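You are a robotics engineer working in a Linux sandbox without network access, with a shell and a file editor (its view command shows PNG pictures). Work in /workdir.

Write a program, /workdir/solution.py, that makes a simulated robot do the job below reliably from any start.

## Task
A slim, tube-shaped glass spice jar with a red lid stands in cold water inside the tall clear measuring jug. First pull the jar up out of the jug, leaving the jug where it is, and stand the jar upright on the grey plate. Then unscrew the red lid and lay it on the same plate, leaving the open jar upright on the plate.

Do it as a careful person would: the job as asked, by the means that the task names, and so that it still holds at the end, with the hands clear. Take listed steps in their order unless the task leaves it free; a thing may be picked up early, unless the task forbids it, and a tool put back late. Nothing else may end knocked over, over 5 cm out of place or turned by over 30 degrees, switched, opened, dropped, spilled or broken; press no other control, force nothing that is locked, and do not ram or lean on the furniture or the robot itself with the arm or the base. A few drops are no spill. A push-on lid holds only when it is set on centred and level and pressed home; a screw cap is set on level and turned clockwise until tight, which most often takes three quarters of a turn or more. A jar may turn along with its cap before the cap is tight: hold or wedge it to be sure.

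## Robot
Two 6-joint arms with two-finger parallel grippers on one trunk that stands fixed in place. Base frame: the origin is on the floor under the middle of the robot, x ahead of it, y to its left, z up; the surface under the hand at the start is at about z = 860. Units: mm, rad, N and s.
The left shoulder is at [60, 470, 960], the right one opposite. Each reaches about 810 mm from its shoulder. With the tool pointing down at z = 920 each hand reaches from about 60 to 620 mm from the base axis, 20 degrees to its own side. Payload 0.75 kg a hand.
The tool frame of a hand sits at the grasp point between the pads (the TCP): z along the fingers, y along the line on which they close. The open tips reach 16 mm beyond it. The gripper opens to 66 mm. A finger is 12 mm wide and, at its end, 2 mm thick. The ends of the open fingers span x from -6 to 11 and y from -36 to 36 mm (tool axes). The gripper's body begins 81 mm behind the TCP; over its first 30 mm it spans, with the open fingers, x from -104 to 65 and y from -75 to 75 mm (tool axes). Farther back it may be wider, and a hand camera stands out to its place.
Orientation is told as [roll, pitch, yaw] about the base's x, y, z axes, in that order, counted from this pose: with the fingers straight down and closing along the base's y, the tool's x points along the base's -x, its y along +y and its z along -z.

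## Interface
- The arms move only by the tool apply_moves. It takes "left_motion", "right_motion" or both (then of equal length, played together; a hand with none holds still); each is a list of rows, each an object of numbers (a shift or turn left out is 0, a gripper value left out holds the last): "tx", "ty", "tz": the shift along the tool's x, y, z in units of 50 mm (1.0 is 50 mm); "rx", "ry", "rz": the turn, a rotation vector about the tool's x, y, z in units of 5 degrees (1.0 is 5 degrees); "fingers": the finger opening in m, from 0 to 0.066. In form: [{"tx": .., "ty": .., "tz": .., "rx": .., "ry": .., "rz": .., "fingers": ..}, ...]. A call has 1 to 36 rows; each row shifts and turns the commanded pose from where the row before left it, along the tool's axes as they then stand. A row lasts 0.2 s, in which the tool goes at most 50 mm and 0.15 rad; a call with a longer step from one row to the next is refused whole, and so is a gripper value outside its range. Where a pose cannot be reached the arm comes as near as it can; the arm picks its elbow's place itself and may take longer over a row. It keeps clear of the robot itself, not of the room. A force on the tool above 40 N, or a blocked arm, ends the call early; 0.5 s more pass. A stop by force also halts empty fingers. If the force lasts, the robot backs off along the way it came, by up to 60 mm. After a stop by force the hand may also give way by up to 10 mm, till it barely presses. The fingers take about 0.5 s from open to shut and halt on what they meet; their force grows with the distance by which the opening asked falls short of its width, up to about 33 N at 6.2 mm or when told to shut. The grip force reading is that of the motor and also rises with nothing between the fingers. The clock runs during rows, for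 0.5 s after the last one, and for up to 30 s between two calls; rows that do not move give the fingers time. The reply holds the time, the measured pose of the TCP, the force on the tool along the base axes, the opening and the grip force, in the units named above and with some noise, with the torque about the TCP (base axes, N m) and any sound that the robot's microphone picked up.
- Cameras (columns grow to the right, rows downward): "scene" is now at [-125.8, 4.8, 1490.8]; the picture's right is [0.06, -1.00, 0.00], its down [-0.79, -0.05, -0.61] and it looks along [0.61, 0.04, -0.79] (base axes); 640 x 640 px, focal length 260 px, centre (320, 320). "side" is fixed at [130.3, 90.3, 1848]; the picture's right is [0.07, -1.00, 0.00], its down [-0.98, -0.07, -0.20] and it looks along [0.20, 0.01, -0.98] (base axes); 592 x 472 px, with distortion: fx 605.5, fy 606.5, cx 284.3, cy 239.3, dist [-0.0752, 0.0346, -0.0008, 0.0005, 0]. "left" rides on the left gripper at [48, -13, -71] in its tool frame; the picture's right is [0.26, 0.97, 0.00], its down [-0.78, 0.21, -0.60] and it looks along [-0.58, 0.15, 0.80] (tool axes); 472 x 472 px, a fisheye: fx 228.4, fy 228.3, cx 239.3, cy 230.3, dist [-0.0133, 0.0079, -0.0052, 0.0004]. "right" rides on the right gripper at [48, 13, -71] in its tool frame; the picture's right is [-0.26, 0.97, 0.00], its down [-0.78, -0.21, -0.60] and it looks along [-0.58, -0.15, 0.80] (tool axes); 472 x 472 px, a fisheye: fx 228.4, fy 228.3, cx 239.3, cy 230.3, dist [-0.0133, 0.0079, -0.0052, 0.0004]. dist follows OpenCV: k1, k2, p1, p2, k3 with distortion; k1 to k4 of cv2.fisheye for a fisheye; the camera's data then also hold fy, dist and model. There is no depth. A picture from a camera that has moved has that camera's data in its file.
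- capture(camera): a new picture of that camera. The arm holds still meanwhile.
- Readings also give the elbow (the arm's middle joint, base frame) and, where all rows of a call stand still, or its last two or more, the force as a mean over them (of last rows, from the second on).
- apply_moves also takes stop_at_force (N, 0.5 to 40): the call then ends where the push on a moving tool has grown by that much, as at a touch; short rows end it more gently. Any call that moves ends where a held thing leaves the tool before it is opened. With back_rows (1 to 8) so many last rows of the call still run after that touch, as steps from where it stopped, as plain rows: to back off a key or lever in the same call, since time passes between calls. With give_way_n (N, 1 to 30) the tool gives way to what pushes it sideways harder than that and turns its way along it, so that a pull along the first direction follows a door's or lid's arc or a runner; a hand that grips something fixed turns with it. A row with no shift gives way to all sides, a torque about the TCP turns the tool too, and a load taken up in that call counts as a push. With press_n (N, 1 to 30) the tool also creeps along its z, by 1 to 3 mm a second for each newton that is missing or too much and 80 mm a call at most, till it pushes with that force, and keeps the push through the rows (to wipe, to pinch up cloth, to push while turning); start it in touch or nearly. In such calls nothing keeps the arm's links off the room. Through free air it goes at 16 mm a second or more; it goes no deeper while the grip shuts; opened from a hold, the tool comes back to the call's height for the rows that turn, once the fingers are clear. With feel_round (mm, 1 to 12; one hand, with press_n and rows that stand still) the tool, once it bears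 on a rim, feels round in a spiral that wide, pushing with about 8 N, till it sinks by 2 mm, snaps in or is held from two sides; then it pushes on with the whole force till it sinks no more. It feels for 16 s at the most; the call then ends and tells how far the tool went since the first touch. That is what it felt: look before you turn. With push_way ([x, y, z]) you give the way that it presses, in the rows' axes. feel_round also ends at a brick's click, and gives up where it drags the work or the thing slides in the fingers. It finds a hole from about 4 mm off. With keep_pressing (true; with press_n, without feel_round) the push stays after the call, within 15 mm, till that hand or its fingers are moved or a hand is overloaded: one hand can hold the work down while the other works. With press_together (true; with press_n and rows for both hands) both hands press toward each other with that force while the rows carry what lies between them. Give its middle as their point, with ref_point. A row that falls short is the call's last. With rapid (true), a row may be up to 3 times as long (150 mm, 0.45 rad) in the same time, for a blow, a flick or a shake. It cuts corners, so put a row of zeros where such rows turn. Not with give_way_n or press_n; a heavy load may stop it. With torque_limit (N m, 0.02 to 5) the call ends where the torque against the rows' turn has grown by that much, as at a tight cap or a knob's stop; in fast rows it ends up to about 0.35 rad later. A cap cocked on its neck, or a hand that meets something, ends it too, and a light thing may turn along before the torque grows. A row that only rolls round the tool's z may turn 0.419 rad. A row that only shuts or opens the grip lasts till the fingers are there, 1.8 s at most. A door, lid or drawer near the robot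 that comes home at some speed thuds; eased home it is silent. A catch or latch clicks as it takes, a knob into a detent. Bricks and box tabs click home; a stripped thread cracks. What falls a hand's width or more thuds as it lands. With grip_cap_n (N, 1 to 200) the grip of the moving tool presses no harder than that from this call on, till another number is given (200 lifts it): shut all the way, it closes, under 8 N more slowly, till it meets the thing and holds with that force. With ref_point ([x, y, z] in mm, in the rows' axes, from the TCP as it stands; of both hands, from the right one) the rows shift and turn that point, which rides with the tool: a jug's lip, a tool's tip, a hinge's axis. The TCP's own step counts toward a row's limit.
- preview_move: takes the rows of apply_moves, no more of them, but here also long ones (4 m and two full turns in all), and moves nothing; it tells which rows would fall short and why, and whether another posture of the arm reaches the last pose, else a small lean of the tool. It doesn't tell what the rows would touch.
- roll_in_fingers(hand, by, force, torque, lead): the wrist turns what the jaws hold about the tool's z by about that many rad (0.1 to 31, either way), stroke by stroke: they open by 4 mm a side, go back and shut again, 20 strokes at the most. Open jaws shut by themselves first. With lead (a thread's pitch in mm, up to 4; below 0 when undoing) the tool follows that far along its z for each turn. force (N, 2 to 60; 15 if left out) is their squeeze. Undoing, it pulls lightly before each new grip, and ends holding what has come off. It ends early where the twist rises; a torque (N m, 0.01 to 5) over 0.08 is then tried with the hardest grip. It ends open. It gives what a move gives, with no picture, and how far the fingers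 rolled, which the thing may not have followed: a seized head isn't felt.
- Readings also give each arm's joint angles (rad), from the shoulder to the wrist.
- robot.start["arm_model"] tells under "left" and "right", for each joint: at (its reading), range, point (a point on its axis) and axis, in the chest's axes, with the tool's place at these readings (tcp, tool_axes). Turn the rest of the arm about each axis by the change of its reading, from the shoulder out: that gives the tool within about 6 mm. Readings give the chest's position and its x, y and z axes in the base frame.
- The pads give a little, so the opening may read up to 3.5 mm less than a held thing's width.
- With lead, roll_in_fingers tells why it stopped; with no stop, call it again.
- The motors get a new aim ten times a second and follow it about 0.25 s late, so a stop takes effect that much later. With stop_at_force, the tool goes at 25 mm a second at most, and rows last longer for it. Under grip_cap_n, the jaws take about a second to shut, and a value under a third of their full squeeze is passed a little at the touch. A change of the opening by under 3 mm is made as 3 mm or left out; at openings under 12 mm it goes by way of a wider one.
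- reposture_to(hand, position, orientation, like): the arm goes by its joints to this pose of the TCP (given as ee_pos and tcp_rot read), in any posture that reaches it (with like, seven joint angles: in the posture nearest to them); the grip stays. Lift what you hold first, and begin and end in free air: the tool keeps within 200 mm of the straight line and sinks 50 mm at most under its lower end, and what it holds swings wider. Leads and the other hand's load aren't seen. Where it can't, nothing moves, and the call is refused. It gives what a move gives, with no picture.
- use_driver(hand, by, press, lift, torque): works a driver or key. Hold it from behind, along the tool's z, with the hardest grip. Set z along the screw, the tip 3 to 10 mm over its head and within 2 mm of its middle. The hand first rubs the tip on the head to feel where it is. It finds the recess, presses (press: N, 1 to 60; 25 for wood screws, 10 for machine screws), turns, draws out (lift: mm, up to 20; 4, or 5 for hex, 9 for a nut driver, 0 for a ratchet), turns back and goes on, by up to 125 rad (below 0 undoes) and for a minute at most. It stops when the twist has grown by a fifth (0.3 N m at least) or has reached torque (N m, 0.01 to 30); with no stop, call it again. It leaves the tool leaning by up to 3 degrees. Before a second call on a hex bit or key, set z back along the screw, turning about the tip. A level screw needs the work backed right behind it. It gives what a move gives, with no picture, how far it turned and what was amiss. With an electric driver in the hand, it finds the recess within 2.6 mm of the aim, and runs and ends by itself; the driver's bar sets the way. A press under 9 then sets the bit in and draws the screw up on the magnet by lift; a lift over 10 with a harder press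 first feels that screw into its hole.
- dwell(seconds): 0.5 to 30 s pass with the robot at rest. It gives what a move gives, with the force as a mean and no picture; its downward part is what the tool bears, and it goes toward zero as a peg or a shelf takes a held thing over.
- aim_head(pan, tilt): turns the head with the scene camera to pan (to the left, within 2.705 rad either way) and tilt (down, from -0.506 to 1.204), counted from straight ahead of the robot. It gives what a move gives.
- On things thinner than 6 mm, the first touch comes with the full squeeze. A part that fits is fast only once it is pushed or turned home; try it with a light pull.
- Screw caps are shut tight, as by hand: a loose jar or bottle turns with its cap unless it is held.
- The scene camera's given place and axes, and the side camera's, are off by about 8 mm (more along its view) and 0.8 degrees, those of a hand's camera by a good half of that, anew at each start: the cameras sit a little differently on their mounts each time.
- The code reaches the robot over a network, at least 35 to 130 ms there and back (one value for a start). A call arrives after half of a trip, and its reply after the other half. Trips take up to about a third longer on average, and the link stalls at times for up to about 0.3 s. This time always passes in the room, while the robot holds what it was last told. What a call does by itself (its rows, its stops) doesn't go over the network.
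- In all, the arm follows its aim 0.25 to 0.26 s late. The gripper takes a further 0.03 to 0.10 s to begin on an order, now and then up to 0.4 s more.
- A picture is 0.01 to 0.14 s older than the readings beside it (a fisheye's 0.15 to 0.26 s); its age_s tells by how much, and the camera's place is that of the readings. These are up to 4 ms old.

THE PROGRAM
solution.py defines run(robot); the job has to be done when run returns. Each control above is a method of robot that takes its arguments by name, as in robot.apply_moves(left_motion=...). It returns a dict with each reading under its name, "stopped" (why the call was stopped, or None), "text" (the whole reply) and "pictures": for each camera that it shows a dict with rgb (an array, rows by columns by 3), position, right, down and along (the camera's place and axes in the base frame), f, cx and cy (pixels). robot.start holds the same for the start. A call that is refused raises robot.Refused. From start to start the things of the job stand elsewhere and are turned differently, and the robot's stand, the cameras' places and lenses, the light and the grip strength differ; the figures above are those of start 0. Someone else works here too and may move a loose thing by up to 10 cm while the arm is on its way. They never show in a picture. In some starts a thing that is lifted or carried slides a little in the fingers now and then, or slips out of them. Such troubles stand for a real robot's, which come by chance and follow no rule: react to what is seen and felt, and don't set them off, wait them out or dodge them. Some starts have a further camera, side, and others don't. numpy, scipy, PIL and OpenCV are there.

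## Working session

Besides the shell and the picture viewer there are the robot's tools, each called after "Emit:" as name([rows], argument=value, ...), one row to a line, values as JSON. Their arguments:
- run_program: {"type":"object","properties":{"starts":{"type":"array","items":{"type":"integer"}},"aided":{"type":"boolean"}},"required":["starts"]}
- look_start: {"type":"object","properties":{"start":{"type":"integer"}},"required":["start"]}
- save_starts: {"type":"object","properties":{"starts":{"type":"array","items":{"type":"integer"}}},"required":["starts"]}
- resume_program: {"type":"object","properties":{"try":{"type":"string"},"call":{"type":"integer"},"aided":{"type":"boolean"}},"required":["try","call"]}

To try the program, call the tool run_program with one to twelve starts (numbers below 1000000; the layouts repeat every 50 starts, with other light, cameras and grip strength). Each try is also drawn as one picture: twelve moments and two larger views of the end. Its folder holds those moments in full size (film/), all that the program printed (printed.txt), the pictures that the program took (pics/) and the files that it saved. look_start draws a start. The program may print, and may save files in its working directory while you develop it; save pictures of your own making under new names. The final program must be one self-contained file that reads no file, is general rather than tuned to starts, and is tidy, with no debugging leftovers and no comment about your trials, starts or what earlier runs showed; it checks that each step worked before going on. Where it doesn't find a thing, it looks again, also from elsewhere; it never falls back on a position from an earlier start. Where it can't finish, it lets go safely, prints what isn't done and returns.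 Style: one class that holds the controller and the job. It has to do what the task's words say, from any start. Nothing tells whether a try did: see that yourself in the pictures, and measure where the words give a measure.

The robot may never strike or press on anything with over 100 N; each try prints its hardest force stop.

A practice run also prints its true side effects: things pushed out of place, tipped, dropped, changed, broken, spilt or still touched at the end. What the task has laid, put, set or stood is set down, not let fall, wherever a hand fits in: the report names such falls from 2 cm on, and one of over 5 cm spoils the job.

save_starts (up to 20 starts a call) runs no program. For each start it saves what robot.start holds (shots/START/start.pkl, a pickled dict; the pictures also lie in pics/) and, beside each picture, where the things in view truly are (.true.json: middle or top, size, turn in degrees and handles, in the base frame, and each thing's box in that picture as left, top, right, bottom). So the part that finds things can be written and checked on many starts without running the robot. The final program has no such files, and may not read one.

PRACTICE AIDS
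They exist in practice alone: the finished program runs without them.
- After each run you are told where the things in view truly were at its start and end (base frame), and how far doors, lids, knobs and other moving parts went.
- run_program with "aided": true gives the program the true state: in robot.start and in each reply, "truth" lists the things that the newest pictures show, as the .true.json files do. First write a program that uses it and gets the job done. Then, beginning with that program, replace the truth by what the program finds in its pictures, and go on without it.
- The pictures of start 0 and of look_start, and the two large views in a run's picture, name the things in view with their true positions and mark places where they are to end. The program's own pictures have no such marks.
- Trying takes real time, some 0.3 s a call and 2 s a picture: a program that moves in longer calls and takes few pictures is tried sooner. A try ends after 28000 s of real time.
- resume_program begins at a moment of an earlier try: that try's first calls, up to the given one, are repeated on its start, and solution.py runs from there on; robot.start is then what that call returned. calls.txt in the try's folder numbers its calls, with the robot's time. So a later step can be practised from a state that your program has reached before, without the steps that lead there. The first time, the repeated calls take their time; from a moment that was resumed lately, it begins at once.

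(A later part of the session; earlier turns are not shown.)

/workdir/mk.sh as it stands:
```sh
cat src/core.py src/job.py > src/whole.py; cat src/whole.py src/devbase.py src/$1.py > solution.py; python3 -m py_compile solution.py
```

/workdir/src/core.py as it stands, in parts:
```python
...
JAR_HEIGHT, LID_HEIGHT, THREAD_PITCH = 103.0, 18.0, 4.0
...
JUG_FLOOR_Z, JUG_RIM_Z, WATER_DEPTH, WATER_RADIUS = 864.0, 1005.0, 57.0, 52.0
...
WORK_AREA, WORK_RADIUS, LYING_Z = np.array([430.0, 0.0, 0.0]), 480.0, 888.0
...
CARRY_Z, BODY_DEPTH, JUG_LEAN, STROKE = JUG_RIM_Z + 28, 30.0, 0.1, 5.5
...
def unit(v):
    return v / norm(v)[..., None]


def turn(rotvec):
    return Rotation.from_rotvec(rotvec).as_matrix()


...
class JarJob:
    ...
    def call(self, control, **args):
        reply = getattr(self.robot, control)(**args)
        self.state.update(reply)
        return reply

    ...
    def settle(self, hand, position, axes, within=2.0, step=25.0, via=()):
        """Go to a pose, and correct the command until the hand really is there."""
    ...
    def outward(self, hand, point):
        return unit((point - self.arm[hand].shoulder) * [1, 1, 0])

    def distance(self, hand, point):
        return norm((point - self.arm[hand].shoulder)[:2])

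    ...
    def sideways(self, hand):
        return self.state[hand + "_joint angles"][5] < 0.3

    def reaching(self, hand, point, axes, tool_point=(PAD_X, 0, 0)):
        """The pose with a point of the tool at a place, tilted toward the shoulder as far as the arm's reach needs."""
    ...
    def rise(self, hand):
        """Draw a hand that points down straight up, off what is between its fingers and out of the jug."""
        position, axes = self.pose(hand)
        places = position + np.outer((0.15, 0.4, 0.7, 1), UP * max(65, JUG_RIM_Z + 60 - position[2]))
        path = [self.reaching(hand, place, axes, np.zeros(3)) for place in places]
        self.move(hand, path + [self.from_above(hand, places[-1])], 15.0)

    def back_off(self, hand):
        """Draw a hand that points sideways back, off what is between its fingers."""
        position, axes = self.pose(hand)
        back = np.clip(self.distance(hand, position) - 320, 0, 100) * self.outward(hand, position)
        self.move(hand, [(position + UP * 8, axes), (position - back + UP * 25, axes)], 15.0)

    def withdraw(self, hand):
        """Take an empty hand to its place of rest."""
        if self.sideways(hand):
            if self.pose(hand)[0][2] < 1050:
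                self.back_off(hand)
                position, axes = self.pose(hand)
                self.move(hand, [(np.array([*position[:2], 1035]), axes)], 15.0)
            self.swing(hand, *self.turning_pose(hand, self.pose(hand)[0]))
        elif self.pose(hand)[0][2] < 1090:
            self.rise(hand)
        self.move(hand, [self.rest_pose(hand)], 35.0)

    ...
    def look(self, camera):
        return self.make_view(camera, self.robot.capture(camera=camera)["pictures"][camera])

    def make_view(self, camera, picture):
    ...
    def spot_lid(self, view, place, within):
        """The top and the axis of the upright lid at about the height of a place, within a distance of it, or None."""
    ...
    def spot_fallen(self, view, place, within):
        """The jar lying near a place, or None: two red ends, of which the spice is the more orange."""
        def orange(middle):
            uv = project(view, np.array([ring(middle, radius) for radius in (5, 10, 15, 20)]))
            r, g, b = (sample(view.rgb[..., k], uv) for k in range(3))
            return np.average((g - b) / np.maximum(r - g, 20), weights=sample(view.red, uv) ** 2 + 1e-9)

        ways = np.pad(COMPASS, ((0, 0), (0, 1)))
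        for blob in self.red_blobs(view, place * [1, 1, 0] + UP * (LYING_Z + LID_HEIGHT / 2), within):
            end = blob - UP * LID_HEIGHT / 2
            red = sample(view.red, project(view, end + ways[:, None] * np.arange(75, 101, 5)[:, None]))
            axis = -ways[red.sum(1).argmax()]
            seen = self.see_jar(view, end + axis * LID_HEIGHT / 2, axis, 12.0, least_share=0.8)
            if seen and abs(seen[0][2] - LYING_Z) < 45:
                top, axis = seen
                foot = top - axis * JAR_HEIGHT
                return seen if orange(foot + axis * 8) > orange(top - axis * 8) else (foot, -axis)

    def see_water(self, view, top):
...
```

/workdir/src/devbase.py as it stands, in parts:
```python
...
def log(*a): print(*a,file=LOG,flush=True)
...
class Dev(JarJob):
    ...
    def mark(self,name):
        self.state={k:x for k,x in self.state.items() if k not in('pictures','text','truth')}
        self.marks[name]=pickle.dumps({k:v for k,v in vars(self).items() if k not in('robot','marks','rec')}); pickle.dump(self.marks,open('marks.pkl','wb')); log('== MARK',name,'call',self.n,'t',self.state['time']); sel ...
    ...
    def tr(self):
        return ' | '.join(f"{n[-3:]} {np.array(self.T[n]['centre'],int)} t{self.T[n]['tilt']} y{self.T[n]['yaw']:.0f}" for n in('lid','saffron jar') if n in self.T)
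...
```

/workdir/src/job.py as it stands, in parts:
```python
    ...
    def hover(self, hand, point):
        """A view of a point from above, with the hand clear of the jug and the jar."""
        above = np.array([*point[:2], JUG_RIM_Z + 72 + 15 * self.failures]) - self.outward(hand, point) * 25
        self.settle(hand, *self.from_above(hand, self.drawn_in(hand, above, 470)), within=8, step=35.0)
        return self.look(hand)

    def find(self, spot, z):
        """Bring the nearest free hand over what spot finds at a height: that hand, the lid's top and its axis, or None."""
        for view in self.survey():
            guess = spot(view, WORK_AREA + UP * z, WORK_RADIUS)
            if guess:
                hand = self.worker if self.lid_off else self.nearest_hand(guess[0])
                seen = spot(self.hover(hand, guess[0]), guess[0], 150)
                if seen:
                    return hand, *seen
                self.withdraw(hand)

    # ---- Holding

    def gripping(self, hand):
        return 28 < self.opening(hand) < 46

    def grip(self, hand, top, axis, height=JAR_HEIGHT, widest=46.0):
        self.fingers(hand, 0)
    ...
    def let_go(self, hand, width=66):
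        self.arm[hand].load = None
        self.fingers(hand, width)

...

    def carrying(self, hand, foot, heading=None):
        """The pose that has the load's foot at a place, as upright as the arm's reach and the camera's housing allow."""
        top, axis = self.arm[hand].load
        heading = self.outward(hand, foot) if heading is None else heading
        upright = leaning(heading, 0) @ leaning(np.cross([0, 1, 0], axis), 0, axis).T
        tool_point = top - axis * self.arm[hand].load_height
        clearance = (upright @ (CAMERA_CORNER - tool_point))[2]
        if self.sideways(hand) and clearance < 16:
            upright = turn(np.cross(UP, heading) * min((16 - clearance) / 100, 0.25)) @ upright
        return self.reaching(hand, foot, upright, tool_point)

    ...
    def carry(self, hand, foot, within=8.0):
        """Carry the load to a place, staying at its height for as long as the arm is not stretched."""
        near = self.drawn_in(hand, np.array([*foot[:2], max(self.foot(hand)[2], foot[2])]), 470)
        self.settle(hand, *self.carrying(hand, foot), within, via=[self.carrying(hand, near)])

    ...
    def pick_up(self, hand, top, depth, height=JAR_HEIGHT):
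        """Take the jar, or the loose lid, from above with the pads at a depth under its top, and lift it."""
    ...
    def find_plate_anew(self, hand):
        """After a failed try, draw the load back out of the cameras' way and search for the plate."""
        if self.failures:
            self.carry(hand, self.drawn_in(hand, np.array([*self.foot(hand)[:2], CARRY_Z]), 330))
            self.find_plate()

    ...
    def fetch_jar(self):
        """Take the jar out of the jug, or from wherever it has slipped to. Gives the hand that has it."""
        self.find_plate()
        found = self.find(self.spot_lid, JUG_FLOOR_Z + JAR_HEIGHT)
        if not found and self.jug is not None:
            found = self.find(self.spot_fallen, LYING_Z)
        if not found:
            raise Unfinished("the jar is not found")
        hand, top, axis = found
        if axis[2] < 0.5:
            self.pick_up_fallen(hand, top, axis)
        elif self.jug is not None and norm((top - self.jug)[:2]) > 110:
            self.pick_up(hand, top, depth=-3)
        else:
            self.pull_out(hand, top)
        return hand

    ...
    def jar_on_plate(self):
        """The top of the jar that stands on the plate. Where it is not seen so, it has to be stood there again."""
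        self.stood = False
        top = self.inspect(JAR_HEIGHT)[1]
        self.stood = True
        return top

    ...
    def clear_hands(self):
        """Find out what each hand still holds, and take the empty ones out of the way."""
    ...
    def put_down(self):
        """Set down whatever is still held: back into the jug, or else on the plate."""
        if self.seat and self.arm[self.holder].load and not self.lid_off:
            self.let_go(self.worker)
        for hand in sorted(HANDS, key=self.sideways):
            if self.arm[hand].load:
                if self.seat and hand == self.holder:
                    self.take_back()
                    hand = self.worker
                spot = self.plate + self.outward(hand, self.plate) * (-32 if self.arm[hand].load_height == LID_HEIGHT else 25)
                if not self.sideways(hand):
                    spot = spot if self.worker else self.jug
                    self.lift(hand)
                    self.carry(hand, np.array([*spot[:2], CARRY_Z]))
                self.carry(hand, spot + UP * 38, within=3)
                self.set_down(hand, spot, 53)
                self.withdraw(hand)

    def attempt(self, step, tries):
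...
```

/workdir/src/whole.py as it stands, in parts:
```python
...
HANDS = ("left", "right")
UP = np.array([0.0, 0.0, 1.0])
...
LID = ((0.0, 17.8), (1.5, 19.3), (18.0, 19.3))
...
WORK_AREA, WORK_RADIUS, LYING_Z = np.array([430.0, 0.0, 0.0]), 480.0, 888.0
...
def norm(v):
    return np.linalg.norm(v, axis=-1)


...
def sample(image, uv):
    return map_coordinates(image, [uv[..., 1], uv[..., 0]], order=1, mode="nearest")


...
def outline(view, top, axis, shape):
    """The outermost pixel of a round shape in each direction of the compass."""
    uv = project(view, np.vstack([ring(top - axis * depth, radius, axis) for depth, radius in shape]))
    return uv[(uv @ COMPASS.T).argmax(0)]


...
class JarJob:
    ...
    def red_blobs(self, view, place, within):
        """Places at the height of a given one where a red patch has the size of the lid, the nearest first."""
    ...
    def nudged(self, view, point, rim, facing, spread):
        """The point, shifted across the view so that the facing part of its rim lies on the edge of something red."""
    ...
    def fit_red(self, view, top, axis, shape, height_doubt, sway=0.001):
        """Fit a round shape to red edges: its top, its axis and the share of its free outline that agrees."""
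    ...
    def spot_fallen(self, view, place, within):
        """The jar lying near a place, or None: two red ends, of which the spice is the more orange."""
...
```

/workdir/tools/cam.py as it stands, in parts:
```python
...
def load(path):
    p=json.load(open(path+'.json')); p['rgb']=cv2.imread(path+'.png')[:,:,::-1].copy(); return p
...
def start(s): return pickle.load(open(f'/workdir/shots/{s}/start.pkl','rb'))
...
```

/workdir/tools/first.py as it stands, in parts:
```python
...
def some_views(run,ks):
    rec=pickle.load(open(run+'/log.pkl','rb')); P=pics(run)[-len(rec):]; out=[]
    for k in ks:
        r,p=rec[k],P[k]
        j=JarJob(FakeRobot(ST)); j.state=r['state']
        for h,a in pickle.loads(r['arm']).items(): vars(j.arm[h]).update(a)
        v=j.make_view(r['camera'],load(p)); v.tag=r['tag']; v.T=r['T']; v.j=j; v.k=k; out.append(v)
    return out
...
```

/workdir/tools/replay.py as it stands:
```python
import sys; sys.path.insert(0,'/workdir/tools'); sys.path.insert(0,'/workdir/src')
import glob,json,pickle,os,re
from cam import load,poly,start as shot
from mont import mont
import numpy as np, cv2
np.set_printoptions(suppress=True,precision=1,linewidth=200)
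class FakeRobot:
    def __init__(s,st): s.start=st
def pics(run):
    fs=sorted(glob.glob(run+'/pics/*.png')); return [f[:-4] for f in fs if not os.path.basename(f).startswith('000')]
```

```bash
cd /workdir && awk '/MARK fallen/{f=1} f' runs/033_start1217/log.txt | cut -c1-230 | sed -n 1,60p; echo ......; grep -n "MARK\|UNFIN\|STOP\|grip \|KEY\|MOVED\|TOPPLE" runs/033_start1100/log.txt | cut -c1-250 | head -60
```

```text
== MARK fallen call 94 t 140.4
== MARK unscrew call 94 t 140.4
   settle r [ 367.5 -109.7 1077. ] [ 2.2 -0.6  6. ] lead [-0.4 -1.   3. ]
  look #22 right lid [383  57 900] t82 y-148 | jar [416  27 894] t82 y-148
     plate right [455.9  -6.6 867. ] [0.9, 0.09, 0.11, 0.06] true [457.0, -13.0, 870.0]
UNFINISHED unscrew Unfinished("the lid is not seen over the plate's floor") inspect < jar_on_plate < hold_jar < unscrew < f
   rise right 146.8 [ 369.8 -110.6 1081.9] z [  0.4   0.4 -57.3] F [-2.9, -2.0, 1.4] T [0.31, -0.2, 0.01] op 66.0 0.1 lid [383  57 900] t82 y-148 | jar [416  27 894] t82 y-148
== MARK unscrew_again call 102 t 152.3
  look #23 scene lid [383  57 900] t82 y-148 | jar [416  27 894] t82 y-148
     plate scene [467.1 -12.5 872.2] [0.78, 0.0, 0.0, 0.16] true [457.0, -13.0, 870.0]
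  look #24 scene lid [383  57 900] t82 y-148 | jar [416  27 894] t82 y-148
     red scene [400.    1.2 970.9] [0. 0.] -> [401.4  -0.6 970.4] [ 14.4 -36.5] 0.57
     red scene [350.1  51.7 967.7] [0. 0.] -> [363.1  55.2 954. ] [ 7.1 25. ] 0.62
     red scene [ 540.1 -149.1  975.1] [0. 0.] -> [ 529.7 -147.9  986.1] [18.2 -2.4] 0.57
     red scene [ 560.8 -226.1  958.7] [0. 0.] -> [ 557.  -219.8  964.9] [-2.4 13.7] 0.43
  look #25 side lid [383  57 900] t82 y-148 | jar [416  27 894] t82 y-148
     red side [447.    3.  965.8] [0. 0.] -> [444.    1.9 969.5] [ -8.3 -10.7] 0.35
     red side [396.5  43.4 966.9] [0. 0.] -> [396.1  44.8 962.9] [9.1 6.6] 0.28
   settle l [ 342.7  217.6 1150. ] [-0.9  1.5  2.3] lead [-0.6 -2.1 -4.4]
  look #26 left lid [383  57 900] t82 y-148 | jar [416  27 894] t82 y-148
     red left [365.1  93.1 966.2] [0. 0.] -> [372.1  86.9 966.3] [ 31.1 -18.5] 1.00
     red left [365.1  93.1 966.2] [0. 0.] -> [364.7  90.3 966.1] [-0. -0.] 0.44
   settle l [ 351.3  107.  1092. ] [ 1.7 -0.6  0.1] lead [-2.3 -1.5 -4.4]
  look #27 left lid [383  57 900] t82 y-148 | jar [416  27 894] t82 y-148
     red left [370.3  79.8 963.7] [0. 0.] -> [382.6  62.3 916. ] [-7.1  8.4] 0.58
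     red left [370.3  79.8 963.7] [0. 0.] -> [367.5  78.7 963.6] [0. 0.] 0.25
   settle l [ 369.2   76.5 1033.7] [-2.4  0.2 -0.2] lead [ 0.1 -1.7 -4.2]
  look #28 left lid [383  57 900] t82 y-148 | jar [416  27 894] t82 y-148
     red left [355.8  79.6 957.2] [0. 0.] -> [366.8  69.4 941.2] [ 0. -0.] 0.20
UNFINISHED unscrew Unfinished('the lid is not where it was') close_in < pick_up < fetch_jar < stand_jar < unscrew < f
   rise left 169.5 [ 365.7   76.7 1031.1] z [ 20.7 -26.7 -46.2] F [-2.9, 3.1, 2.4] T [-0.14, -0.17, -0.01] op 60.0 0.0 lid [383  57 900] t82 y-148 | jar [416  27 894] t82 y-148
== MARK unscrew_again call 120 t 177.9
  look #29 scene lid [383  57 900] t82 y-148 | jar [416  27 894] t82 y-148
     plate scene [466.7 -12.4 872.4] [0.8, 0.0, 0.0, 0.21] true [457.0, -13.0, 870.0]
  look #30 scene lid [383  57 900] t82 y-148 | jar [416  27 894] t82 y-148
     red scene [399.1   5.6 969.9] [0. 0.] -> [402.2  -1.  969.4] [ 12.6 -36.9] 0.57
     red scene [349.2  52.6 967. ] [0. 0.] -> [370.4  46.7 939.4] [  4.6 -46.6] 1.00
     red scene [631.5 -97.  971.1] [0. 0.] -> [629.9 -98.4 968.4] [34.   4.2] 0.38
     red scene [ 719.2 -220.6  976.4] [0. 0.] -> [ 705.2 -209.1  976.4] [-2.7 35.2] 0.45
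     red scene [349.2  52.6 967. ] [0. 0.] -> [351.1  49.  966.9] [0. 0.] 0.53
   settle l [ 329.5   80.3 1107.4] [ 0.6 -1.7 -0.7] lead [-0.5 -0.  -3.5]
  look #31 left lid [383  57 900] t82 y-148 | jar [416  27 894] t82 y-148
     red left [374.7  66.4 969.5] [0. 0.] -> [374.2  62.9 967.8] [-2.7 -2.6] 0.35
  look #32 side lid [383  57 900] t82 y-148 | jar [416  27 894] t82 y-148
     red side [447.1   3.1 965.8] [0. 0.] -> [443.6   2.7 969.8] [-9.8 -8.3] 0.38
     red side [384.3  53.7 967.4] [0. 0.] -> [383.8  54.3 965.2] [6.2 5.3] 0.37
   settle l [ 342.7  217.6 1150. ] [-1.5  3.2  0.5] lead [ 0.9 -3.2 -4. ]
  look #33 left lid [383  57 900] t82 y-148 | jar [416  27 894] t82 y-148
     red left [378.9  97.2 968.4] [0. 0.] -> [361.9  87.  967.1] [ 10.1 -34.2] 0.25
     red left [593.6 -94.6 978.3] [0. 0.] -> [ 568.   -72.1 1002. ] [ -7.  -21.9] 0.78
   settle r [ 342.7 -217.6 1150. ] [ 0.2 -2.7 -0.7] lead [-0.6  1.7  3.7]
  look #34 right lid [383  57 900] t82 y-148 | jar [416  27 894] t82 y-148
     red right [ 724.8 -229.5  978.5] [0. 0.] -> [ 722.8 -234.6  980.2] [-24.   -9.7] 0.59
   settle l [ 341.8   37.3 1151.5] [ 1.1 -1.1 -2.1] lead [-0.2 -2.1 -1.9]
  look #35 left lid [383  57 900] t82 y-148 | jar [416  27 894] t82 y-148
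     red left [417.6  23.9 963.6] [0. 0.] -> [420.6  22.6 959.3] [ 5.4 -5.6] 0.37
     red left [367.7  65.  964.6] [0. 0.] -> [387.6  61.2 912.4] [-14.3  -0.4] 0.73
     red left [367.7  65.  964.6] [0. 0.] -> [368.9  68.7 964.6] [-0.  0.] 0.27
   settle l [ 349.    94.6 1107.4] [-0.4  0.5  0.3] lead [ 0.2 -2.7 -2.2]
  look #36 left lid [383  57 900] t82 y-148 | jar [416  27 894] t82 y-148
......
4:== MARK stand_jar call 6 t 9.3
32:   grip left 28.3 [384.4 196.1 970.9] z [  2.5  -2.1 -57.2] F [1.2, -1.2, 9.8] T [0.37, 0.29, 0.03] op 37.6 33.1 lid [381 200 959] t0 y-90 | jar [381 200 914] t0 y-90
50:   grip right 55.2 [ 178.4   67.9 1011.4] z [ 10.9  53.5 -17.5] F [-2.9, -10.9, 0.1] T [0.22, 0.01, -0.06] op 40.3 32.8 lid [ 198   62 1046] t3 y-155 | jar [ 197   60 1001] t3 y-155
69:== MARK topple call 68 t 93.3
75:TOPPLE 1 115.38398699436651
86:   grip right 108.1 [397.1  -2.3 973.1] z [ 11.6  16.4 -53.6] F [-1.7, -0.6, 5.6] T [-0.49, 0.27, -0.03] op 37.6 33.0 lid [398 -12 961] t1 y-177 | jar [398 -11 916] t1 y-178
98:== MARK fallen call 86 t 122.9
99:== MARK unscrew call 86 t 122.9
104:UNFINISHED unscrew Unfinished("the lid is not seen over the plate's floor") inspect < jar_on_plate < hold_jar < unscrew < f
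106:== MARK unscrew_again call 94 t 134.9
151:   grip left 194.6 [388.1  31.9 893.6] z [  5.3   5.7 -56.8] F [-9.1, 13.5, 0.7] T [-0.42, -0.12, -0.03] op 41.2 33.4 lid [379  59 889] t89 y-158 | jar [396  18 888] t89 y-158
167:   MOVED measuring jug [396.0, 200.0, 932.0] [386.0, 229.0, 933.0] -27.0
188:   grip right 265.9 [380.5   5.6 940. ] z [ 11.7  16.8 -53.5] F [0.9, -1.1, 5.7] T [-0.27, 0.24, -0.02] op 41.9 33.0 lid [383  -5 961] t1 y23 | jar [382  -4 916] t1 y23
206:   grip left 296.9 [186.6 -70.6 989.2] z [ 13.  -55.8  -2. ] F [-0.3, 8.1, 1.5] T [-0.34, -0.16, -0.09] op 39.6 33.3 lid [ 202  -66 1050] t3 y73 | jar [ 200  -65 1005] t3 y73
218:   grip right 314.5 [ 201.6  -60.  1057.5] z [ -0.4  -0.7 -57.3] F [-1.7, 0.3, 2.8] T [0.15, -0.12, 0.01] op 37.3 33.0 lid [ 202  -67 1048] t3 y73 | jar [ 200  -66 1003] t3 y73
219:== MARK lay_lid call 208 t 326.7
240:== MARK stand_open_jar call 234 t 362.3
243:   grip right 373.2 [ 199.5  -60.6 1024.4] z [ -5.3  19.2 -53.7] F [-2.0, -1.1, 2.5] T [0.26, -0.15, -0.09] op 42.2 32.9 lid [372 -31 875] t0 y-145 | jar [ 200  -66 1000] t4 y73
269:== MARK end call 272 t 425.8
```

```bash
cd /workdir && sed -n 150,185p runs/033_start1100/log.txt | cut -c1-230; cat tools/t_fall2.py tools/fallen.py tools/first.py tools/rv.py; nproc
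```

```text
   ease l [389.2  31.4 896.4] [-1.3  1.  -1.9] lead [-2.8 -0.6 -3.9]
   grip left 194.6 [388.1  31.9 893.6] z [  5.3   5.7 -56.8] F [-9.1, 13.5, 0.7] T [-0.42, -0.12, -0.03] op 41.2 33.4 lid [379  59 889] t89 y-158 | jar [396  18 888] t89 y-158
   settle l [ 388.8   30.9 1019.9] [-0.9  0.1 -1.6] lead [-1.9 -0.7 -2.3]
  look #35 left lid [ 273  153 1069] t20 y24 | jar [ 264  165 1027] t20 y24
   settle l [ 243.4  181.4 1101.5] [-0.9  2.5 -7.1] lead [ 0.9 -2.5  7.1]
  look #36 scene lid [ 253  183 1117] t10 y23 | jar [ 248  189 1073] t10 y23
     plate scene [368.1  -8.2 864.1] [0.86, 0.0, 0.0, 0.14] true [384.0, -5.0, 870.0]
   settle l [253.8 -13.1 977.5] [ 1.5  1.4 -0.7] lead [-0.5 -3.8  7.8]
  look #37 left lid [ 270  -10 1000] t9 y13 | jar [267  -4 956] t9 y13
  look #38 scene lid [ 270  -10 1000] t9 y13 | jar [267  -4 956] t9 y13
     plate scene [368.8  -8.3 863.5] [0.68, 0.28, 0.08, 0.01] true [384.0, -5.0, 870.0]
   settle l [374.2 -15.8 972.9] [-2.  -1.3 -2.6] [0.9 1.2 0.4] lead [ 0.6 -3.7 10. ]
  look #39 scene lid [390 -11 997] t8 y24 | jar [386  -6 953] t8 y24
     plate scene [361.8  -7.  867.9] [0.41, 0.09, 0.0, 0.13] true [384.0, -5.0, 870.0]
   before left 232.9 [374.1 -18.6 937.7] z [ 30.8 -48.1  -5. ] F [-0.3, 1.3, -1.7] T [-0.33, -0.29, -0.04] op 41.2 32.8 lid [389 -14 962] t8 y24 | jar [386 -10 918] t8 y24
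   let go left 234.0 [374.2 -18.7 936.2] z [ 30.8 -48.   -5.4] F [0.2, 0.4, -0.2] T [-0.3, -0.2, -0.08] op 66.0 0.0 lid [381  -4 961] t0 y24 | jar [381  -4 916] t0 y24
   down left 12/14.2/5 9/10.4/6 6/9.6/5 3/6.5/5 0/3.5/6 -3/3.0/7 -6/2.9/9
   MOVED measuring jug [396.0, 200.0, 932.0] [386.0, 229.0, 933.0] -27.0
   settle r [ 323.4  -76.3 1092.2] [-0.2  0.6  3.9] lead [-0.1 -1.8  1. ]
  look #40 right lid [380  -3 961] t0 y24 | jar [380  -3 916] t0 y24
     plate right [401.6  -7.  869.2] [0.79, 0.22, 0.07, 0.15] true [383.0, -4.0, 870.0]
     red right [393.5  -6.6 972.2] [0. 0.] -> [394.2  -5.2 968.9] [-9.3 -4.9] 1.00
     red right [393.5  -6.6 972.2] [0. 0.] -> [395.   -5.6 971.8] [-0. -0.] 0.97
   settle r [ 341.2  -88.9 1092.2] [ 1.3 -0.7 -1.3] lead [-1.4 -1.1  2.4]
  look #41 right lid [380  -3 961] t0 y24 | jar [380  -3 916] t0 y24
     plate right [403.1  -6.4 866.3] [0.81, 0.07, 0.19, 0.14] true [383.0, -4.0, 870.0]
     red right [396.   -4.8 969.3] [0. 0.] -> [396.6  -3.4 966. ] [-7.1 -6. ] 1.00
     red right [396.   -4.8 969.3] [0. 0.] -> [396.9  -3.8 968.8] [-0. -0.] 0.98
   settle r [ 398.8   -1.1 1038.1] [-1.7  0.6 -0.4] lead [ 0.3 -1.7  2.8]
  look #42 right lid [380  -3 961] t0 y24 | jar [380  -3 916] t0 y24
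     red right [385.3   1.9 966.7] [0. 0.] -> [381.1   5.6 968.5] [-0.  0.] 0.92
   settle r [ 383.     8.4 1037.8] [ 0.4 -0.1 -1.2] lead [-0.  -1.6  4. ]
  look #43 right lid [380  -3 961] t0 y24 | jar [380  -3 916] t0 y24
     red right [380.4   3.7 967.5] [0. 0.] -> [380.4   4.  968.3] [-0.  0.] 0.92
   settle r [382.3   6.8 991.6] [-0.9 -0.4 -2.1] [-0.6 -0.1  1.5] lead [ 1.5 -1.1  4.5]
  look #44 right lid [380  -3 961] t0 y24 | jar [380  -3 916] t0 y24
import sys; sys.path[:0]=['/workdir/tools','/workdir/src']
from fallen import *
np.set_printoptions(suppress=True,precision=0)
for run in sys.argv[1:]:
    V=fallen_views(run)[:18]; out=[]
    for v in V:
        s=v.j.spot_fallen(v,WORK_AREA,WORK_RADIUS)
        out.append(f'{v.camera[:2]}:'+('-' if not s else f'{norm(s[0]-v.top):.0f}/{np.degrees(np.arccos(s[1]@v.axis)):.0f}'))
    print(run[5:],*out)
import sys; sys.path[:0]=['/workdir/tools','/workdir/src']
from first import *
def fallen_views(run):
    rec=pickle.load(open(run+'/log.pkl','rb')); ks=[]
    for k,r in enumerate(rec):
        T=r['T']
        if 'saffron jar' in T and 60<T['saffron jar']['tilt']<120 and T['saffron jar']['centre'][2]<910: ks.append(k)
    V=some_views(run,ks)
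    for v in V:
        l=np.array(v.T['lid']['centre']); c=np.array(v.T['saffron jar']['centre']); v.axis=unit(l-c); v.top=l+9*v.axis
    return V
import sys; sys.path[:0]=['/workdir/tools','/workdir/src']
from rv import *
import glob,os
def some_views(run,ks):
    rec=pickle.load(open(run+'/log.pkl','rb')); P=pics(run)[-len(rec):]; out=[]
    for k in ks:
        r,p=rec[k],P[k]
        j=JarJob(FakeRobot(ST)); j.state=r['state']
        for h,a in pickle.loads(r['arm']).items(): vars(j.arm[h]).update(a)
        v=j.make_view(r['camera'],load(p)); v.tag=r['tag']; v.T=r['T']; v.j=j; v.k=k; out.append(v)
    return out
def first_hand(run,n=2):
    rec=pickle.load(open(run+'/log.pkl','rb')); k=[i for i,r in enumerate(rec) if r['camera'] in HANDS][:n]
    return some_views(run,k)
import sys; sys.path.insert(0,'/workdir/tools')
from replay import *
import importlib
from whole import *
from types import SimpleNamespace
def views(run,J=None):
    s=int(run.split('start')[-1])%50
    rec=pickle.load(open(run+'/log.pkl','rb')); P=pics(run)[-len(rec):]
    out=[]
    for r,p in zip(rec,P):
        j=(J or JarJob)(FakeRobot(ST)); j.state=r['state']
        for h,a in pickle.loads(r['arm']).items(): vars(j.arm[h]).update(a)
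        v=j.make_view(r['camera'],load(p)); v.tag=r['tag']; v.T=r['T']; v.j=j; v.path=p; out.append(v)
    return out
ST=shot(0)
def bgr(v,k=1): return cv2.resize(v.rgb[:,:,::-1].astype(np.uint8),None,fx=k,fy=k,interpolation=cv2.INTER_CUBIC)
2
```

```bash
cd /workdir && cat > tools/t_line.py <<'E'
import json,glob,numpy as np
S=np.array([60,470.]);R=np.array([60,-470.])
for s in range(40):
    T={}
    for f in glob.glob(f'shots/{s}/pics/*.true.json')+glob.glob(f'shots/{s}/*.true.json'):
        d=json.load(open(f)); d=d if isinstance(d,list) else d.get('things',d)
        for t in d: T[t['name']]=t
    if 'side plate' not in T: print(s,'?'); continue
    p=np.array(T['side plate']['centre'][:2]); j=np.array(T['measuring jug']['centre'][:2]); o=(p-S)/np.linalg.norm(p-S)
    d=j-p; print(s,p,j,'yaw',T['measuring jug']['yaw'],'dL %.0f dR %.0f along %.0f lat %.0f'%(np.linalg.norm(p-S),np.linalg.norm(p-R),d@o,o[0]*d[1]-o[1]*d[0]))
E
python3 tools/t_line.py
```

```text
0 [384.  -5.] [396. 200.] yaw 0.0 dL 575 dR 567 along -163 lat 125
1 [394. -65.] [455. 190.] yaw 0.0 dL 631 dR 525 along -184 lat 187
2 [459.  11.] [505. 214.] yaw 0.0 dL 608 dR 625 along -123 lat 168
3 [ 437. -189.] [455.  66.] yaw 0.0 dL 759 dR 470 along -212 lat 142
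4 [ 408. -278.] [455. 104.] yaw 0.0 dL 825 dR 397 along -327 lat 204
5 [ 427. -252.] [423. 100.] yaw 0.0 dL 810 dR 427 along -316 lat 156
6 [ 449. -134.] [505. 117.] yaw 0.0 dL 718 dR 514 along -181 lat 183
7 [ 422. -123.] [455. 187.] yaw 0.0 dL 695 dR 501 along -247 lat 190
8 [ 387. -175.] [455.  59.] yaw 0.0 dL 723 dR 440 along -178 lat 166
9 [456. -32.] [411. 150.] yaw 0.0 dL 639 dR 590 along -171 lat 77
10 [ 407. -157.] [455. 191.] yaw 0.0 dL 717 dR 467 along -281 lat 211
11 [ 398. -212.] [455.  62.] yaw 0.0 dL 761 dR 425 along -220 lat 173
12 [ 476. -135.] [447. 100.] yaw 0.0 dL 734 dR 534 along -210 lat 109
13 [ 457. -247.] [476. 150.] yaw 0.0 dL 820 dR 455 along -338 lat 209
14 [ 460. -139.] [505. 260.] yaw 0.0 dL 729 dR 519 along -309 lat 257
15 [ 461. -244.] [453. 100.] yaw 0.0 dL 819 dR 460 along -304 lat 161
16 [ 373. -119.] [405. 134.] yaw 0.0 dL 667 dR 470 along -208 lat 147
17 [457. -13.] [505. 250.] yaw 0.0 dL 625 dR 605 along -173 lat 204
18 [ 384. -233.] [405. 142.] yaw 0.0 dL 774 dR 401 along -332 lat 176
19 [ 380. -232.] [423. 150.] yaw 0.0 dL 771 dR 399 along -330 lat 198
20 [ 405. -124.] [410. 200.] yaw 0.0 dL 687 dR 489 along -278 lat 167
21 [ 328. -228.] [405.  82.] yaw 0.0 dL 748 dR 361 along -262 lat 183
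22 [401. -50.] [425. 150.] yaw 0.0 dL 622 dR 541 along -154 lat 130
23 [ 387. -154.] [455.  65.] yaw 0.0 dL 704 dR 455 along -162 lat 162
24 [ 402. -158.] [455. 113.] yaw 0.0 dL 715 dR 463 along -213 lat 176
25 [463. -55.] [446. 150.] yaw 0.0 dL 662 dR 578 along -173 lat 111
26 [378.  46.] [405. 243.] yaw 0.0 dL 530 dR 606 along -141 lat 140
27 [ 421. -270.] [455.  84.] yaw 0.0 dL 823 dR 413 along -303 lat 186
28 [404.  40.] [455. 255.] yaw 0.0 dL 551 dR 615 along -136 lat 174
29 [456. -95.] [455. 148.] yaw 0.0 dL 690 dR 545 along -200 lat 139
30 [ 387. -113.] [455. 261.] yaw 0.0 dL 668 dR 484 along -293 lat 242
31 [455. -47.] [505. 166.] yaw 0.0 dL 651 dR 579 along -139 lat 169
32 [ 416. -208.] [455. 118.] yaw 0.0 dL 766 dR 442 along -271 lat 186
33 [399. -61.] [455. 153.] yaw 0.0 dL 630 dR 531 along -150 lat 162
34 [ 424. -144.] [505. 136.] yaw 0.0 dL 714 dR 489 along -200 lat 212
35 [ 365. -250.] [405. 101.] yaw 0.0 dL 782 dR 376 along -308 lat 174
36 [ 438. -150.] [455.  78.] yaw 0.0 dL 726 dR 495 along -186 lat 133
37 [ 408. -146.] [367. 150.] yaw 0.0 dL 708 dR 475 along -278 lat 110
38 [ 426. -213.] [455. 116.] yaw 0.0 dL 775 dR 447 along -276 lat 181
39 [ 402. -346.] [455.  44.] yaw 0.0 dL 885 dR 364 along -339 lat 200
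```

```bash
cd /workdir && cat > tools/t_fp.py <<'E'
import sys; sys.path[:0]=['/workdir/tools','/workdir/src']
from first import *
np.set_printoptions(suppress=True,precision=0)
n=bad=0
for run in sorted(glob.glob('runs/'+sys.argv[1]+'_start*')):
    rec=pickle.load(open(run+'/log.pkl','rb')); ks=[]
    for k,r in enumerate(rec):
        T=r['T']; arm=pickle.loads(r['arm'])
        if 'saffron jar' in T and T['saffron jar']['tilt']<40 and T['saffron jar']['centre'][2]<925 and not any(a['load'] for a in arm.values()) and r['tag'].startswith(('stand_jar','unscrew')):
            if r['camera'] not in HANDS or r['state'][r['camera']+'_ee_pos'][2]>1060: ks.append(k)
    for v in some_views(run,ks):
        c=np.array(v.T['lid']['centre']); s=v.j.spot_fallen(v,WORK_AREA,WORK_RADIUS); n+=1
        if s: bad+=1; print(run,v.k,v.camera,s[0],s[1]*57,'true',c)
print(n,bad)
E
sh mk.sh full; (python3 tools/t_fp.py 030 > out/fp30.txt 2>&1 &) ; time python3 tools/t_fp.py 033; sleep 5; cat out/fp30.txt
```

```text
runs/033_start1100 40 right [593.   6. 888.] [-43.  37.  -8.] true [380.  -3. 961.]
runs/033_start1501 2 left [446. 195. 915.] [-5. 57.  2.] true [440. 190. 958.]
runs/033_start631 2 left [491.  74. 915.] [  0. -57.  -5.] true [490. 166. 958.]
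67 3
runs/030_start1204 2 left [461. 115. 913.] [ 1. 57.  2.] true [440. 104. 958.]
runs/030_start12237 7 scene [383. 162. 926.] [55. 16.  2.] true [347. 147. 958.]
runs/030_start9929 2 left [433. 155. 921.] [-5. 57. -2.] true [440. 148. 958.]
64 3
real	0m9.999s
user	0m9.706s
sys	0m0.108s
```

```bash
cd /workdir && cat > tools/t_dz.py <<'E'
import sys; sys.path[:0]=['/workdir/tools','/workdir/src']
from first import *
np.set_printoptions(suppress=True,precision=0)
def spot(self, view, place, within):
    best, best_score = None, 1.15
    for blob in self.red_blobs(view, place, within):
        guess = self.nudged(view, blob, outline(view, blob, UP, LID), slice(None), 12.0)
        top, axis, share = self.fit_red(view, guess, UP, LID, 8, sway=0.4)
        rim = outline(view, top, axis, LID)
        inside, outside = (np.median(sample(view.red, rim + (rim - rim.mean(0)) * gap)) for gap in (-0.25, 0.3))
        score = share + 2 * inside - 8 * outside
        if score > best_score: best, best_score = (top,axis,share,score), score
    return best
for rn in sys.argv[1:]:
  for run in sorted(glob.glob('runs/'+rn+'_start*')):
    rec=pickle.load(open(run+'/log.pkl','rb')); ks=[]
    for k,r in enumerate(rec):
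        T=r['T']; arm=pickle.loads(r['arm'])
        if 'saffron jar' in T and 860<T['saffron jar']['centre'][2]<925 and not any(a['load'] for a in arm.values()) and r['tag'].startswith(('stand_jar','unscrew','fallen')):
            if r['camera'] not in HANDS or r['state'][r['camera']+'_ee_pos'][2]>1060: ks.append(k)
    for v in some_views(run,ks[:40]):
        c=np.array(v.T['lid']['centre']); s=spot(v.j,v,np.array([*c[:2],967.]),150); t=v.T['saffron jar']['tilt']
        if s: print('LYING' if t>60 else 'stand',run[5:],v.k,v.camera,'tilt',t,'dist %.0f dz %.0f ax %.0f share %.2f score %.2f'%(norm(s[0]-v.position),s[0][2]-967,np.degrees(np.arccos(s[1][2])),s[2],s[3]),flush=True)
E
(python3 tools/t_dz.py 030 032 > out/dz1.txt 2>&1 &) ; python3 tools/t_dz.py 033 031 029 028 > out/dz2.txt 2>&1; sleep 8; cat out/dz1.txt out/dz2.txt | grep LYING; cat out/dz1.txt out/dz2.txt | grep stand | awk '{print $4,$10}' | sort -k1,1 -k2,2n | awk '{a[$1]=a[$1]" "$2} END{for(k in a) print k,a[k]}' | cut -c1-900; cat out/dz1.txt out/dz2.txt | grep stand | awk '$6>3'
```

```text
LYING 030_start12237 48 scene tilt 83 dist 742 dz -8 ax 43 share 0.62 score 1.18
LYING 032_start14 18 scene tilt 78 dist 884 dz -12 ax 40 share 0.75 score 1.26
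LYING 032_start14 19 scene tilt 78 dist 815 dz -18 ax 45 share 0.82 score 1.38
LYING 032_start14 21 side tilt 78 dist 1222 dz -10 ax 13 share 0.67 score 1.42
LYING 032_start14 29 scene tilt 78 dist 869 dz -9 ax 28 share 0.70 score 1.30
LYING 032_start2 20 scene tilt 83 dist 787 dz -17 ax 57 share 0.80 score 1.30
LYING 032_start2 21 scene tilt 83 dist 783 dz -14 ax 56 share 0.78 score 1.26
LYING 032_start2 23 side tilt 83 dist 622 dz -1 ax 23 share 0.50 score 1.17
LYING 032_start2 31 scene tilt 83 dist 785 dz -15 ax 57 share 0.77 score 1.28
LYING 032_start2 33 side tilt 83 dist 623 dz -1 ax 23 share 0.53 score 1.22
LYING 032_start28 13 scene tilt 83 dist 694 dz -17 ax 52 share 0.68 score 1.42
LYING 032_start28 14 scene tilt 83 dist 694 dz -18 ax 53 share 0.70 score 1.41
LYING 032_start28 16 side tilt 83 dist 637 dz 2 ax 4 share 0.47 score 1.21
LYING 032_start28 24 scene tilt 83 dist 694 dz -17 ax 52 share 0.68 score 1.42
LYING 032_start3 23 left tilt 83 dist 442 dz -5 ax 24 share 0.80 score 1.23
LYING 032_start31 30 scene tilt 85 dist 716 dz -12 ax 17 share 0.70 score 1.53
LYING 032_start31 31 scene tilt 85 dist 716 dz -12 ax 20 share 0.65 score 1.47
LYING 032_start31 40 scene tilt 85 dist 717 dz -13 ax 20 share 0.63 score 1.48
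LYING 032_start39 19 side tilt 83 dist 1227 dz -8 ax 21 share 0.72 score 1.32
LYING 032_start39 23 left tilt 83 dist 379 dz 1 ax 19 share 0.52 score 1.30
LYING 032_start39 26 left tilt 83 dist 415 dz -0 ax 14 share 0.93 score 1.64
LYING 032_start4 21 scene tilt 83 dist 745 dz -0 ax 32 share 0.55 score 1.22
LYING 032_start4 23 side tilt 83 dist 1209 dz -8 ax 59 share 0.78 score 1.30
LYING 032_start4 31 scene tilt 83 dist 746 dz -0 ax 33 share 0.57 score 1.27
LYING 033_start1217 26 left tilt 82 dist 302 dz -1 ax 39 share 1.00 score 1.66
LYING 033_start1217 30 scene tilt 82 dist 747 dz -28 ax 55 share 1.00 score 1.52
LYING 033_start1217 35 left tilt 82 dist 293 dz -55 ax 14 share 0.73 score 1.58
LYING 033_start1217 39 scene tilt 82 dist 745 dz -25 ax 50 share 1.00 score 1.48
LYING 033_start1217 45 left tilt 82 dist 298 dz 1 ax 39 share 1.00 score 1.74
LYING 033_start1217 46 left tilt 82 dist 305 dz -57 ax 18 share 0.83 score 1.54
LYING 033_start1217 48 scene tilt 82 dist 747 dz -27 ax 50 share 1.00 score 1.53
LYING 033_start1217 49 scene tilt 82 dist 748 dz -27 ax 49 share 1.00 score 1.54
LYING 033_start1217 50 left tilt 82 dist 317 dz -55 ax 20 share 0.87 score 1.65
LYING 033_start1323 18 scene tilt 83 dist 748 dz -14 ax 44 share 0.65 score 1.23
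LYING 033_start1638 18 scene tilt 84 dist 730 dz -8 ax 55 share 0.58 score 1.24
LYING 033_start1638 19 scene tilt 84 dist 734 dz -10 ax 42 share 0.68 score 1.25
LYING 033_start1638 24 left tilt 84 dist 374 dz -44 ax 17 share 0.90 score 1.58
LYING 033_start1638 27 left tilt 84 dist 401 dz -49 ax 4 share 0.87 score 1.56
LYING 033_start1638 30 scene tilt 84 dist 738 dz -15 ax 46 share 0.73 score 1.23
LYING 033_start1638 46 side tilt 83 dist 1158 dz -3 ax 13 share 0.43 score 1.25
LYING 033_start522 18 scene tilt 83 dist 691 dz -26 ax 30 share 1.00 score 1.90
LYING 033_start522 19 scene tilt 83 dist 690 dz -25 ax 31 share 1.00 score 1.90
LYING 033_start522 21 side tilt 83 dist 802 dz 1 ax 5 share 0.47 score 1.19
LYING 033_start522 29 scene tilt 83 dist 690 dz -25 ax 29 share 1.00 score 1.91
LYING 033_start809 18 scene tilt 78 dist 831 dz -3 ax 28 share 0.75 score 1.36
LYING 033_start809 19 scene tilt 78 dist 840 dz -9 ax 23 share 0.90 score 1.51
LYING 033_start809 29 scene tilt 78 dist 836 dz -7 ax 29 share 0.75 score 1.37
LYING 033_start929 22 scene tilt 83 dist 708 dz -17 ax 36 share 1.00 score 1.77
LYING 033_start929 23 scene tilt 83 dist 709 dz -17 ax 37 share 0.95 score 1.71
LYING 033_start929 32 scene tilt 83 dist 709 dz -17 ax 34 share 1.00 score 1.76
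LYING 031_start14 18 scene tilt 78 dist 885 dz -13 ax 40 share 0.92 score 1.51
LYING 031_start14 19 scene tilt 78 dist 897 dz -20 ax 39 share 0.98 score 1.61
LYING 031_start14 21 side tilt 78 dist 1215 dz -4 ax 12 share 0.70 score 1.52
LYING 031_start14 29 scene tilt 78 dist 880 dz -8 ax 34 share 0.73 score 1.24
LYING 031_start16 19 side tilt 83 dist 1140 dz -15 ax 8 share 0.73 score 1.23
LYING 031_start16 27 scene tilt 83 dist 785 dz -14 ax 40 share 0.67 score 1.16
LYING 031_start3 20 scene tilt 82 dist 725 dz -24 ax 26 share 0.95 score 1.83
LYING 031_start3 21 scene tilt 82 dist 728 dz -26 ax 26 share 1.00 score 1.89
LYING 031_start3 31 scene tilt 82 dist 725 dz -24 ax 25 share 0.95 score 1.84
LYING 031_start3 39 right tilt 180 dist 176 dz 8 ax 13 share 0.97 score 1.81
LYING 031_start35 21 scene tilt 83 dist 752 dz -15 ax 40 share 0.65 score 1.35
LYING 031_start35 22 scene tilt 83 dist 753 dz -16 ax 41 share 0.63 score 1.32
LYING 031_start35 29 scene tilt 83 dist 757 dz -17 ax 44 share 0.70 score 1.30
LYING 031_start35 30 scene tilt 83 dist 753 dz -16 ax 40 share 0.62 score 1.29
LYING 031_start35 39 scene tilt 83 dist 755 dz -17 ax 41 share 0.72 score 1.42
side  1 1
left  -11 -11 -10 -10 -9 -8 -8 -8 -8 -8 -7 -7 -7 -7 -7 -7 -7 -6 -6 -6 -6 -6 -6 -6 -6 -6 -6 -6 -6 -5 -5 -5 -5 -4 -4 -4 -4 -4 -4 -4 -3 -3 -3 -3 -3 -3 -3 -3 -2 -2 -2 -2 -2 -1 -1 -1 -1 -1 -1 -0 0 1 1 1 2
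scene  -21 -21 -21 -20 -20 -19 -19 -19 -19 -19 -19 -19 -19 -18 -18 -18 -18 -18 -17 -17 -17 -17 -17 -17 -17 -17 -17 -17 -16 -16 -16 -16 -16 -16 -16 -16 -16 -16 -16 -15 -15 -15 -15 -15 -15 -15 -15 -15 -15 -15 -15 -15 -15 -15 -15 -15 -15 -15 -14 -14 -14 -14 -14 -14 -14 -14 -14 -14 -14 -14 -14 -14 -14 -14 -14 -13 -13 -13 -13 -13 -13 -13 -13 -13 -13 -13 -13 -12 -12 -12 -12 -12 -12 -12 -12 -12 -12 -12 -11 -11 -11 -11 -11 -10 -10 -10 -10 -9 -9 -9 -9 -9 -9 -9 -8 -7 -1 -1 2 5 5 5 11
right  -7 -5 -5 -4 -4 -4 -4 -3 -3 -3 -3 -3 -1 -1 -1 -1 -1 -1 -1 -1 -1 -1 -1 -1 -1 -1 -1 -1 -1 -1 -0 -0 0 0 0 0 1 1 1 1 1 1 1 1 1 1 2 2 2 2 2 2 2 2 2 2 2 2 2 2 2 2 3 3 3 3 3 3 3 3 3 3 4 4 4 4 4 4 4 4 4 5 5
stand 030_start12237 14 scene tilt 28 dist 768 dz -20 ax 35 share 1.00 score 1.93
stand 030_start12237 15 scene tilt 28 dist 769 dz -21 ax 35 share 1.00 score 1.95
stand 030_start12237 16 left tilt 28 dist 228 dz -5 ax 15 share 0.80 score 1.82
stand 029_start39 5 scene tilt 17 dist 820 dz -16 ax 22 share 1.00 score 1.88
stand 029_start39 6 scene tilt 17 dist 821 dz -17 ax 21 share 1.00 score 1.88
stand 029_start39 7 left tilt 17 dist 248 dz -4 ax 16 share 1.00 score 1.72
```

```bash
cd /workdir && cp src/core.py src/core_v6.py && cp src/job.py src/job_v6.py && python3 - <<'E'
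import re
c=open('src/core.py').read(); j=open('src/job.py').read()
def rep(s,a,b,n=1):
    assert s.count(a)==n,(a,s.count(a)); return s.replace(a,b)
c=rep(c,'''def turn(rotvec):''','''def at_height(point, z):
    return np.array([point[0], point[1], z])


def turn(rotvec):''')
c=rep(c,'''        back = np.clip(self.distance(hand, position) - 320, 0, 100) * self.outward(hand, position)
''','''        back = np.clip(self.distance(hand, position) - 320, 0, 100) * unit(at_height(axes[:, 2], 0))
''')
c=rep(c,"np.array([*position[:2], 1035])","at_height(position, 1035)")
c=rep(c,"            if score > best_score:\n                best, best_score = guess, score","            if score > best_score and top[2] > place[2] - 32:\n                best, best_score = guess, score")
c=rep(c,"place * [1, 1, 0] + UP * (LYING_Z + LID_HEIGHT / 2)","at_height(place, LYING_Z + LID_HEIGHT / 2)")
c=rep(c,'''            if seen and abs(seen[0][2] - LYING_Z) < 45:
                top, axis = seen
                foot = top - axis * JAR_HEIGHT
                return seen if orange(foot + axis * 8) > orange(top - axis * 8) else (foot, -axis)
''','''            if seen:
                top, axis = seen
                foot = top - axis * JAR_HEIGHT
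                if abs(top[2] - LYING_Z) < 45 and norm(((top + foot) / 2 - self.jug)[:2]) > 68:
                    return seen if orange(foot + axis * 8) > orange(top - axis * 8) else (foot, -axis)

    def spot_jar(self, view, place, within):
        """The jar near a place, or None. Once it has been handled, it may be lying."""
        return self.jug is not None and self.spot_fallen(view, place, within) or self.spot_lid(view, place, within)
''')
j=rep(j,"np.array([*point[:2], JUG_RIM_Z + 72 + 15 * self.failures])","at_height(point, JUG_RIM_Z + 72 + 15 * self.failures)")
j=rep(j,"guess = spot(view, WORK_AREA + UP * z, WORK_RADIUS)","guess = spot(view, at_height(WORK_AREA, z), WORK_RADIUS)")
j=rep(j,"seen = spot(self.hover(hand, guess[0]), guess[0], 150)","seen = spot(self.hover(hand, guess[0]), at_height(guess[0], z), 150)")
j=rep(j,'''        found = self.find(self.spot_lid, JUG_FLOOR_Z + JAR_HEIGHT)
        if not found and self.jug is not None:
            found = self.find(self.spot_fallen, LYING_Z)
''','''        found = self.find(self.spot_jar, JUG_FLOOR_Z + JAR_HEIGHT)
''')
j=rep(j,'''    def carrying(self, hand, foot, heading=None):''','''    def way_in(self, hand, point):
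        """The heading in which a hand comes at a point. One that points sideways swerves until it clears the jug."""
        for swerve in np.arange(0, 0.7, 0.05) * self.arm[hand].side:
            heading = turn(UP * swerve) @ self.outward(hand, point)
            if not self.sideways(hand) or norm((point - 140 * heading - self.jug)[:2]) > 170:
                break
        return heading

    def carrying(self, hand, foot, heading=None):''')
j=rep(j,"heading = self.outward(hand, foot) if heading is None else heading","heading = self.way_in(hand, foot) if heading is None else heading")
j=rep(j,"np.array([*foot[:2], max(self.foot(hand)[2], foot[2])])","at_height(foot, max(self.foot(hand)[2], foot[2]))")
j=rep(j,"np.array([*self.foot(hand)[:2], CARRY_Z])","at_height(self.foot(hand), CARRY_Z)")
j=rep(j,"np.array([*spot[:2], CARRY_Z])","at_height(spot, CARRY_Z)")
open('src/core.py','w').write(c); open('src/job.py','w').write(j)
E
cat > src/exp14.py <<'E'
def run(robot):
    j=Dev(robot)
    for hand in HANDS: j.make_view(hand,robot.start["pictures"][hand])
    j.clear_hands()
    rng=np.random.default_rng(int(abs(robot.start['right_ee_pos'][0]*100+robot.start['left_ee_pos'][1]*1000)))
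    j.attempt(j.stand_jar,4); j.mark('topple')
    try:
        h=j.worker; top=j.jar_on_plate(); a=rng.uniform(1.7,2.9); d=np.array([np.cos(a),np.sin(a),0])
        j.pick_up(h,top,-3)
        p,R=j.carrying(h,j.plate+d*rng.uniform(0,20)+UP*25); foot=p+R@(j.arm[h].load[0]-j.arm[h].load[1]*JAR_HEIGHT)
        Q=turn(np.cross(UP,d)*0.55)
        j.settle(h,*j.reaching(h,foot,Q@R,R.T@(foot-p)),within=8); j.let_go(h); j.rise(h)
        j.call('dwell',seconds=2.); j.look('scene'); log('MADE',j.tr(),j.T['side plate']['centre'])
    except Unfinished as e: log('TOPPLE FAIL',e); j.clear_hands()
    j.mark('fallen'); j.stood=False; j.clear_hands(); print(j.attempt(j.stand_jar,4)); j.look('scene')
    j.mark('end')
E
sh mk.sh exp14
```

```text
(no output)
```

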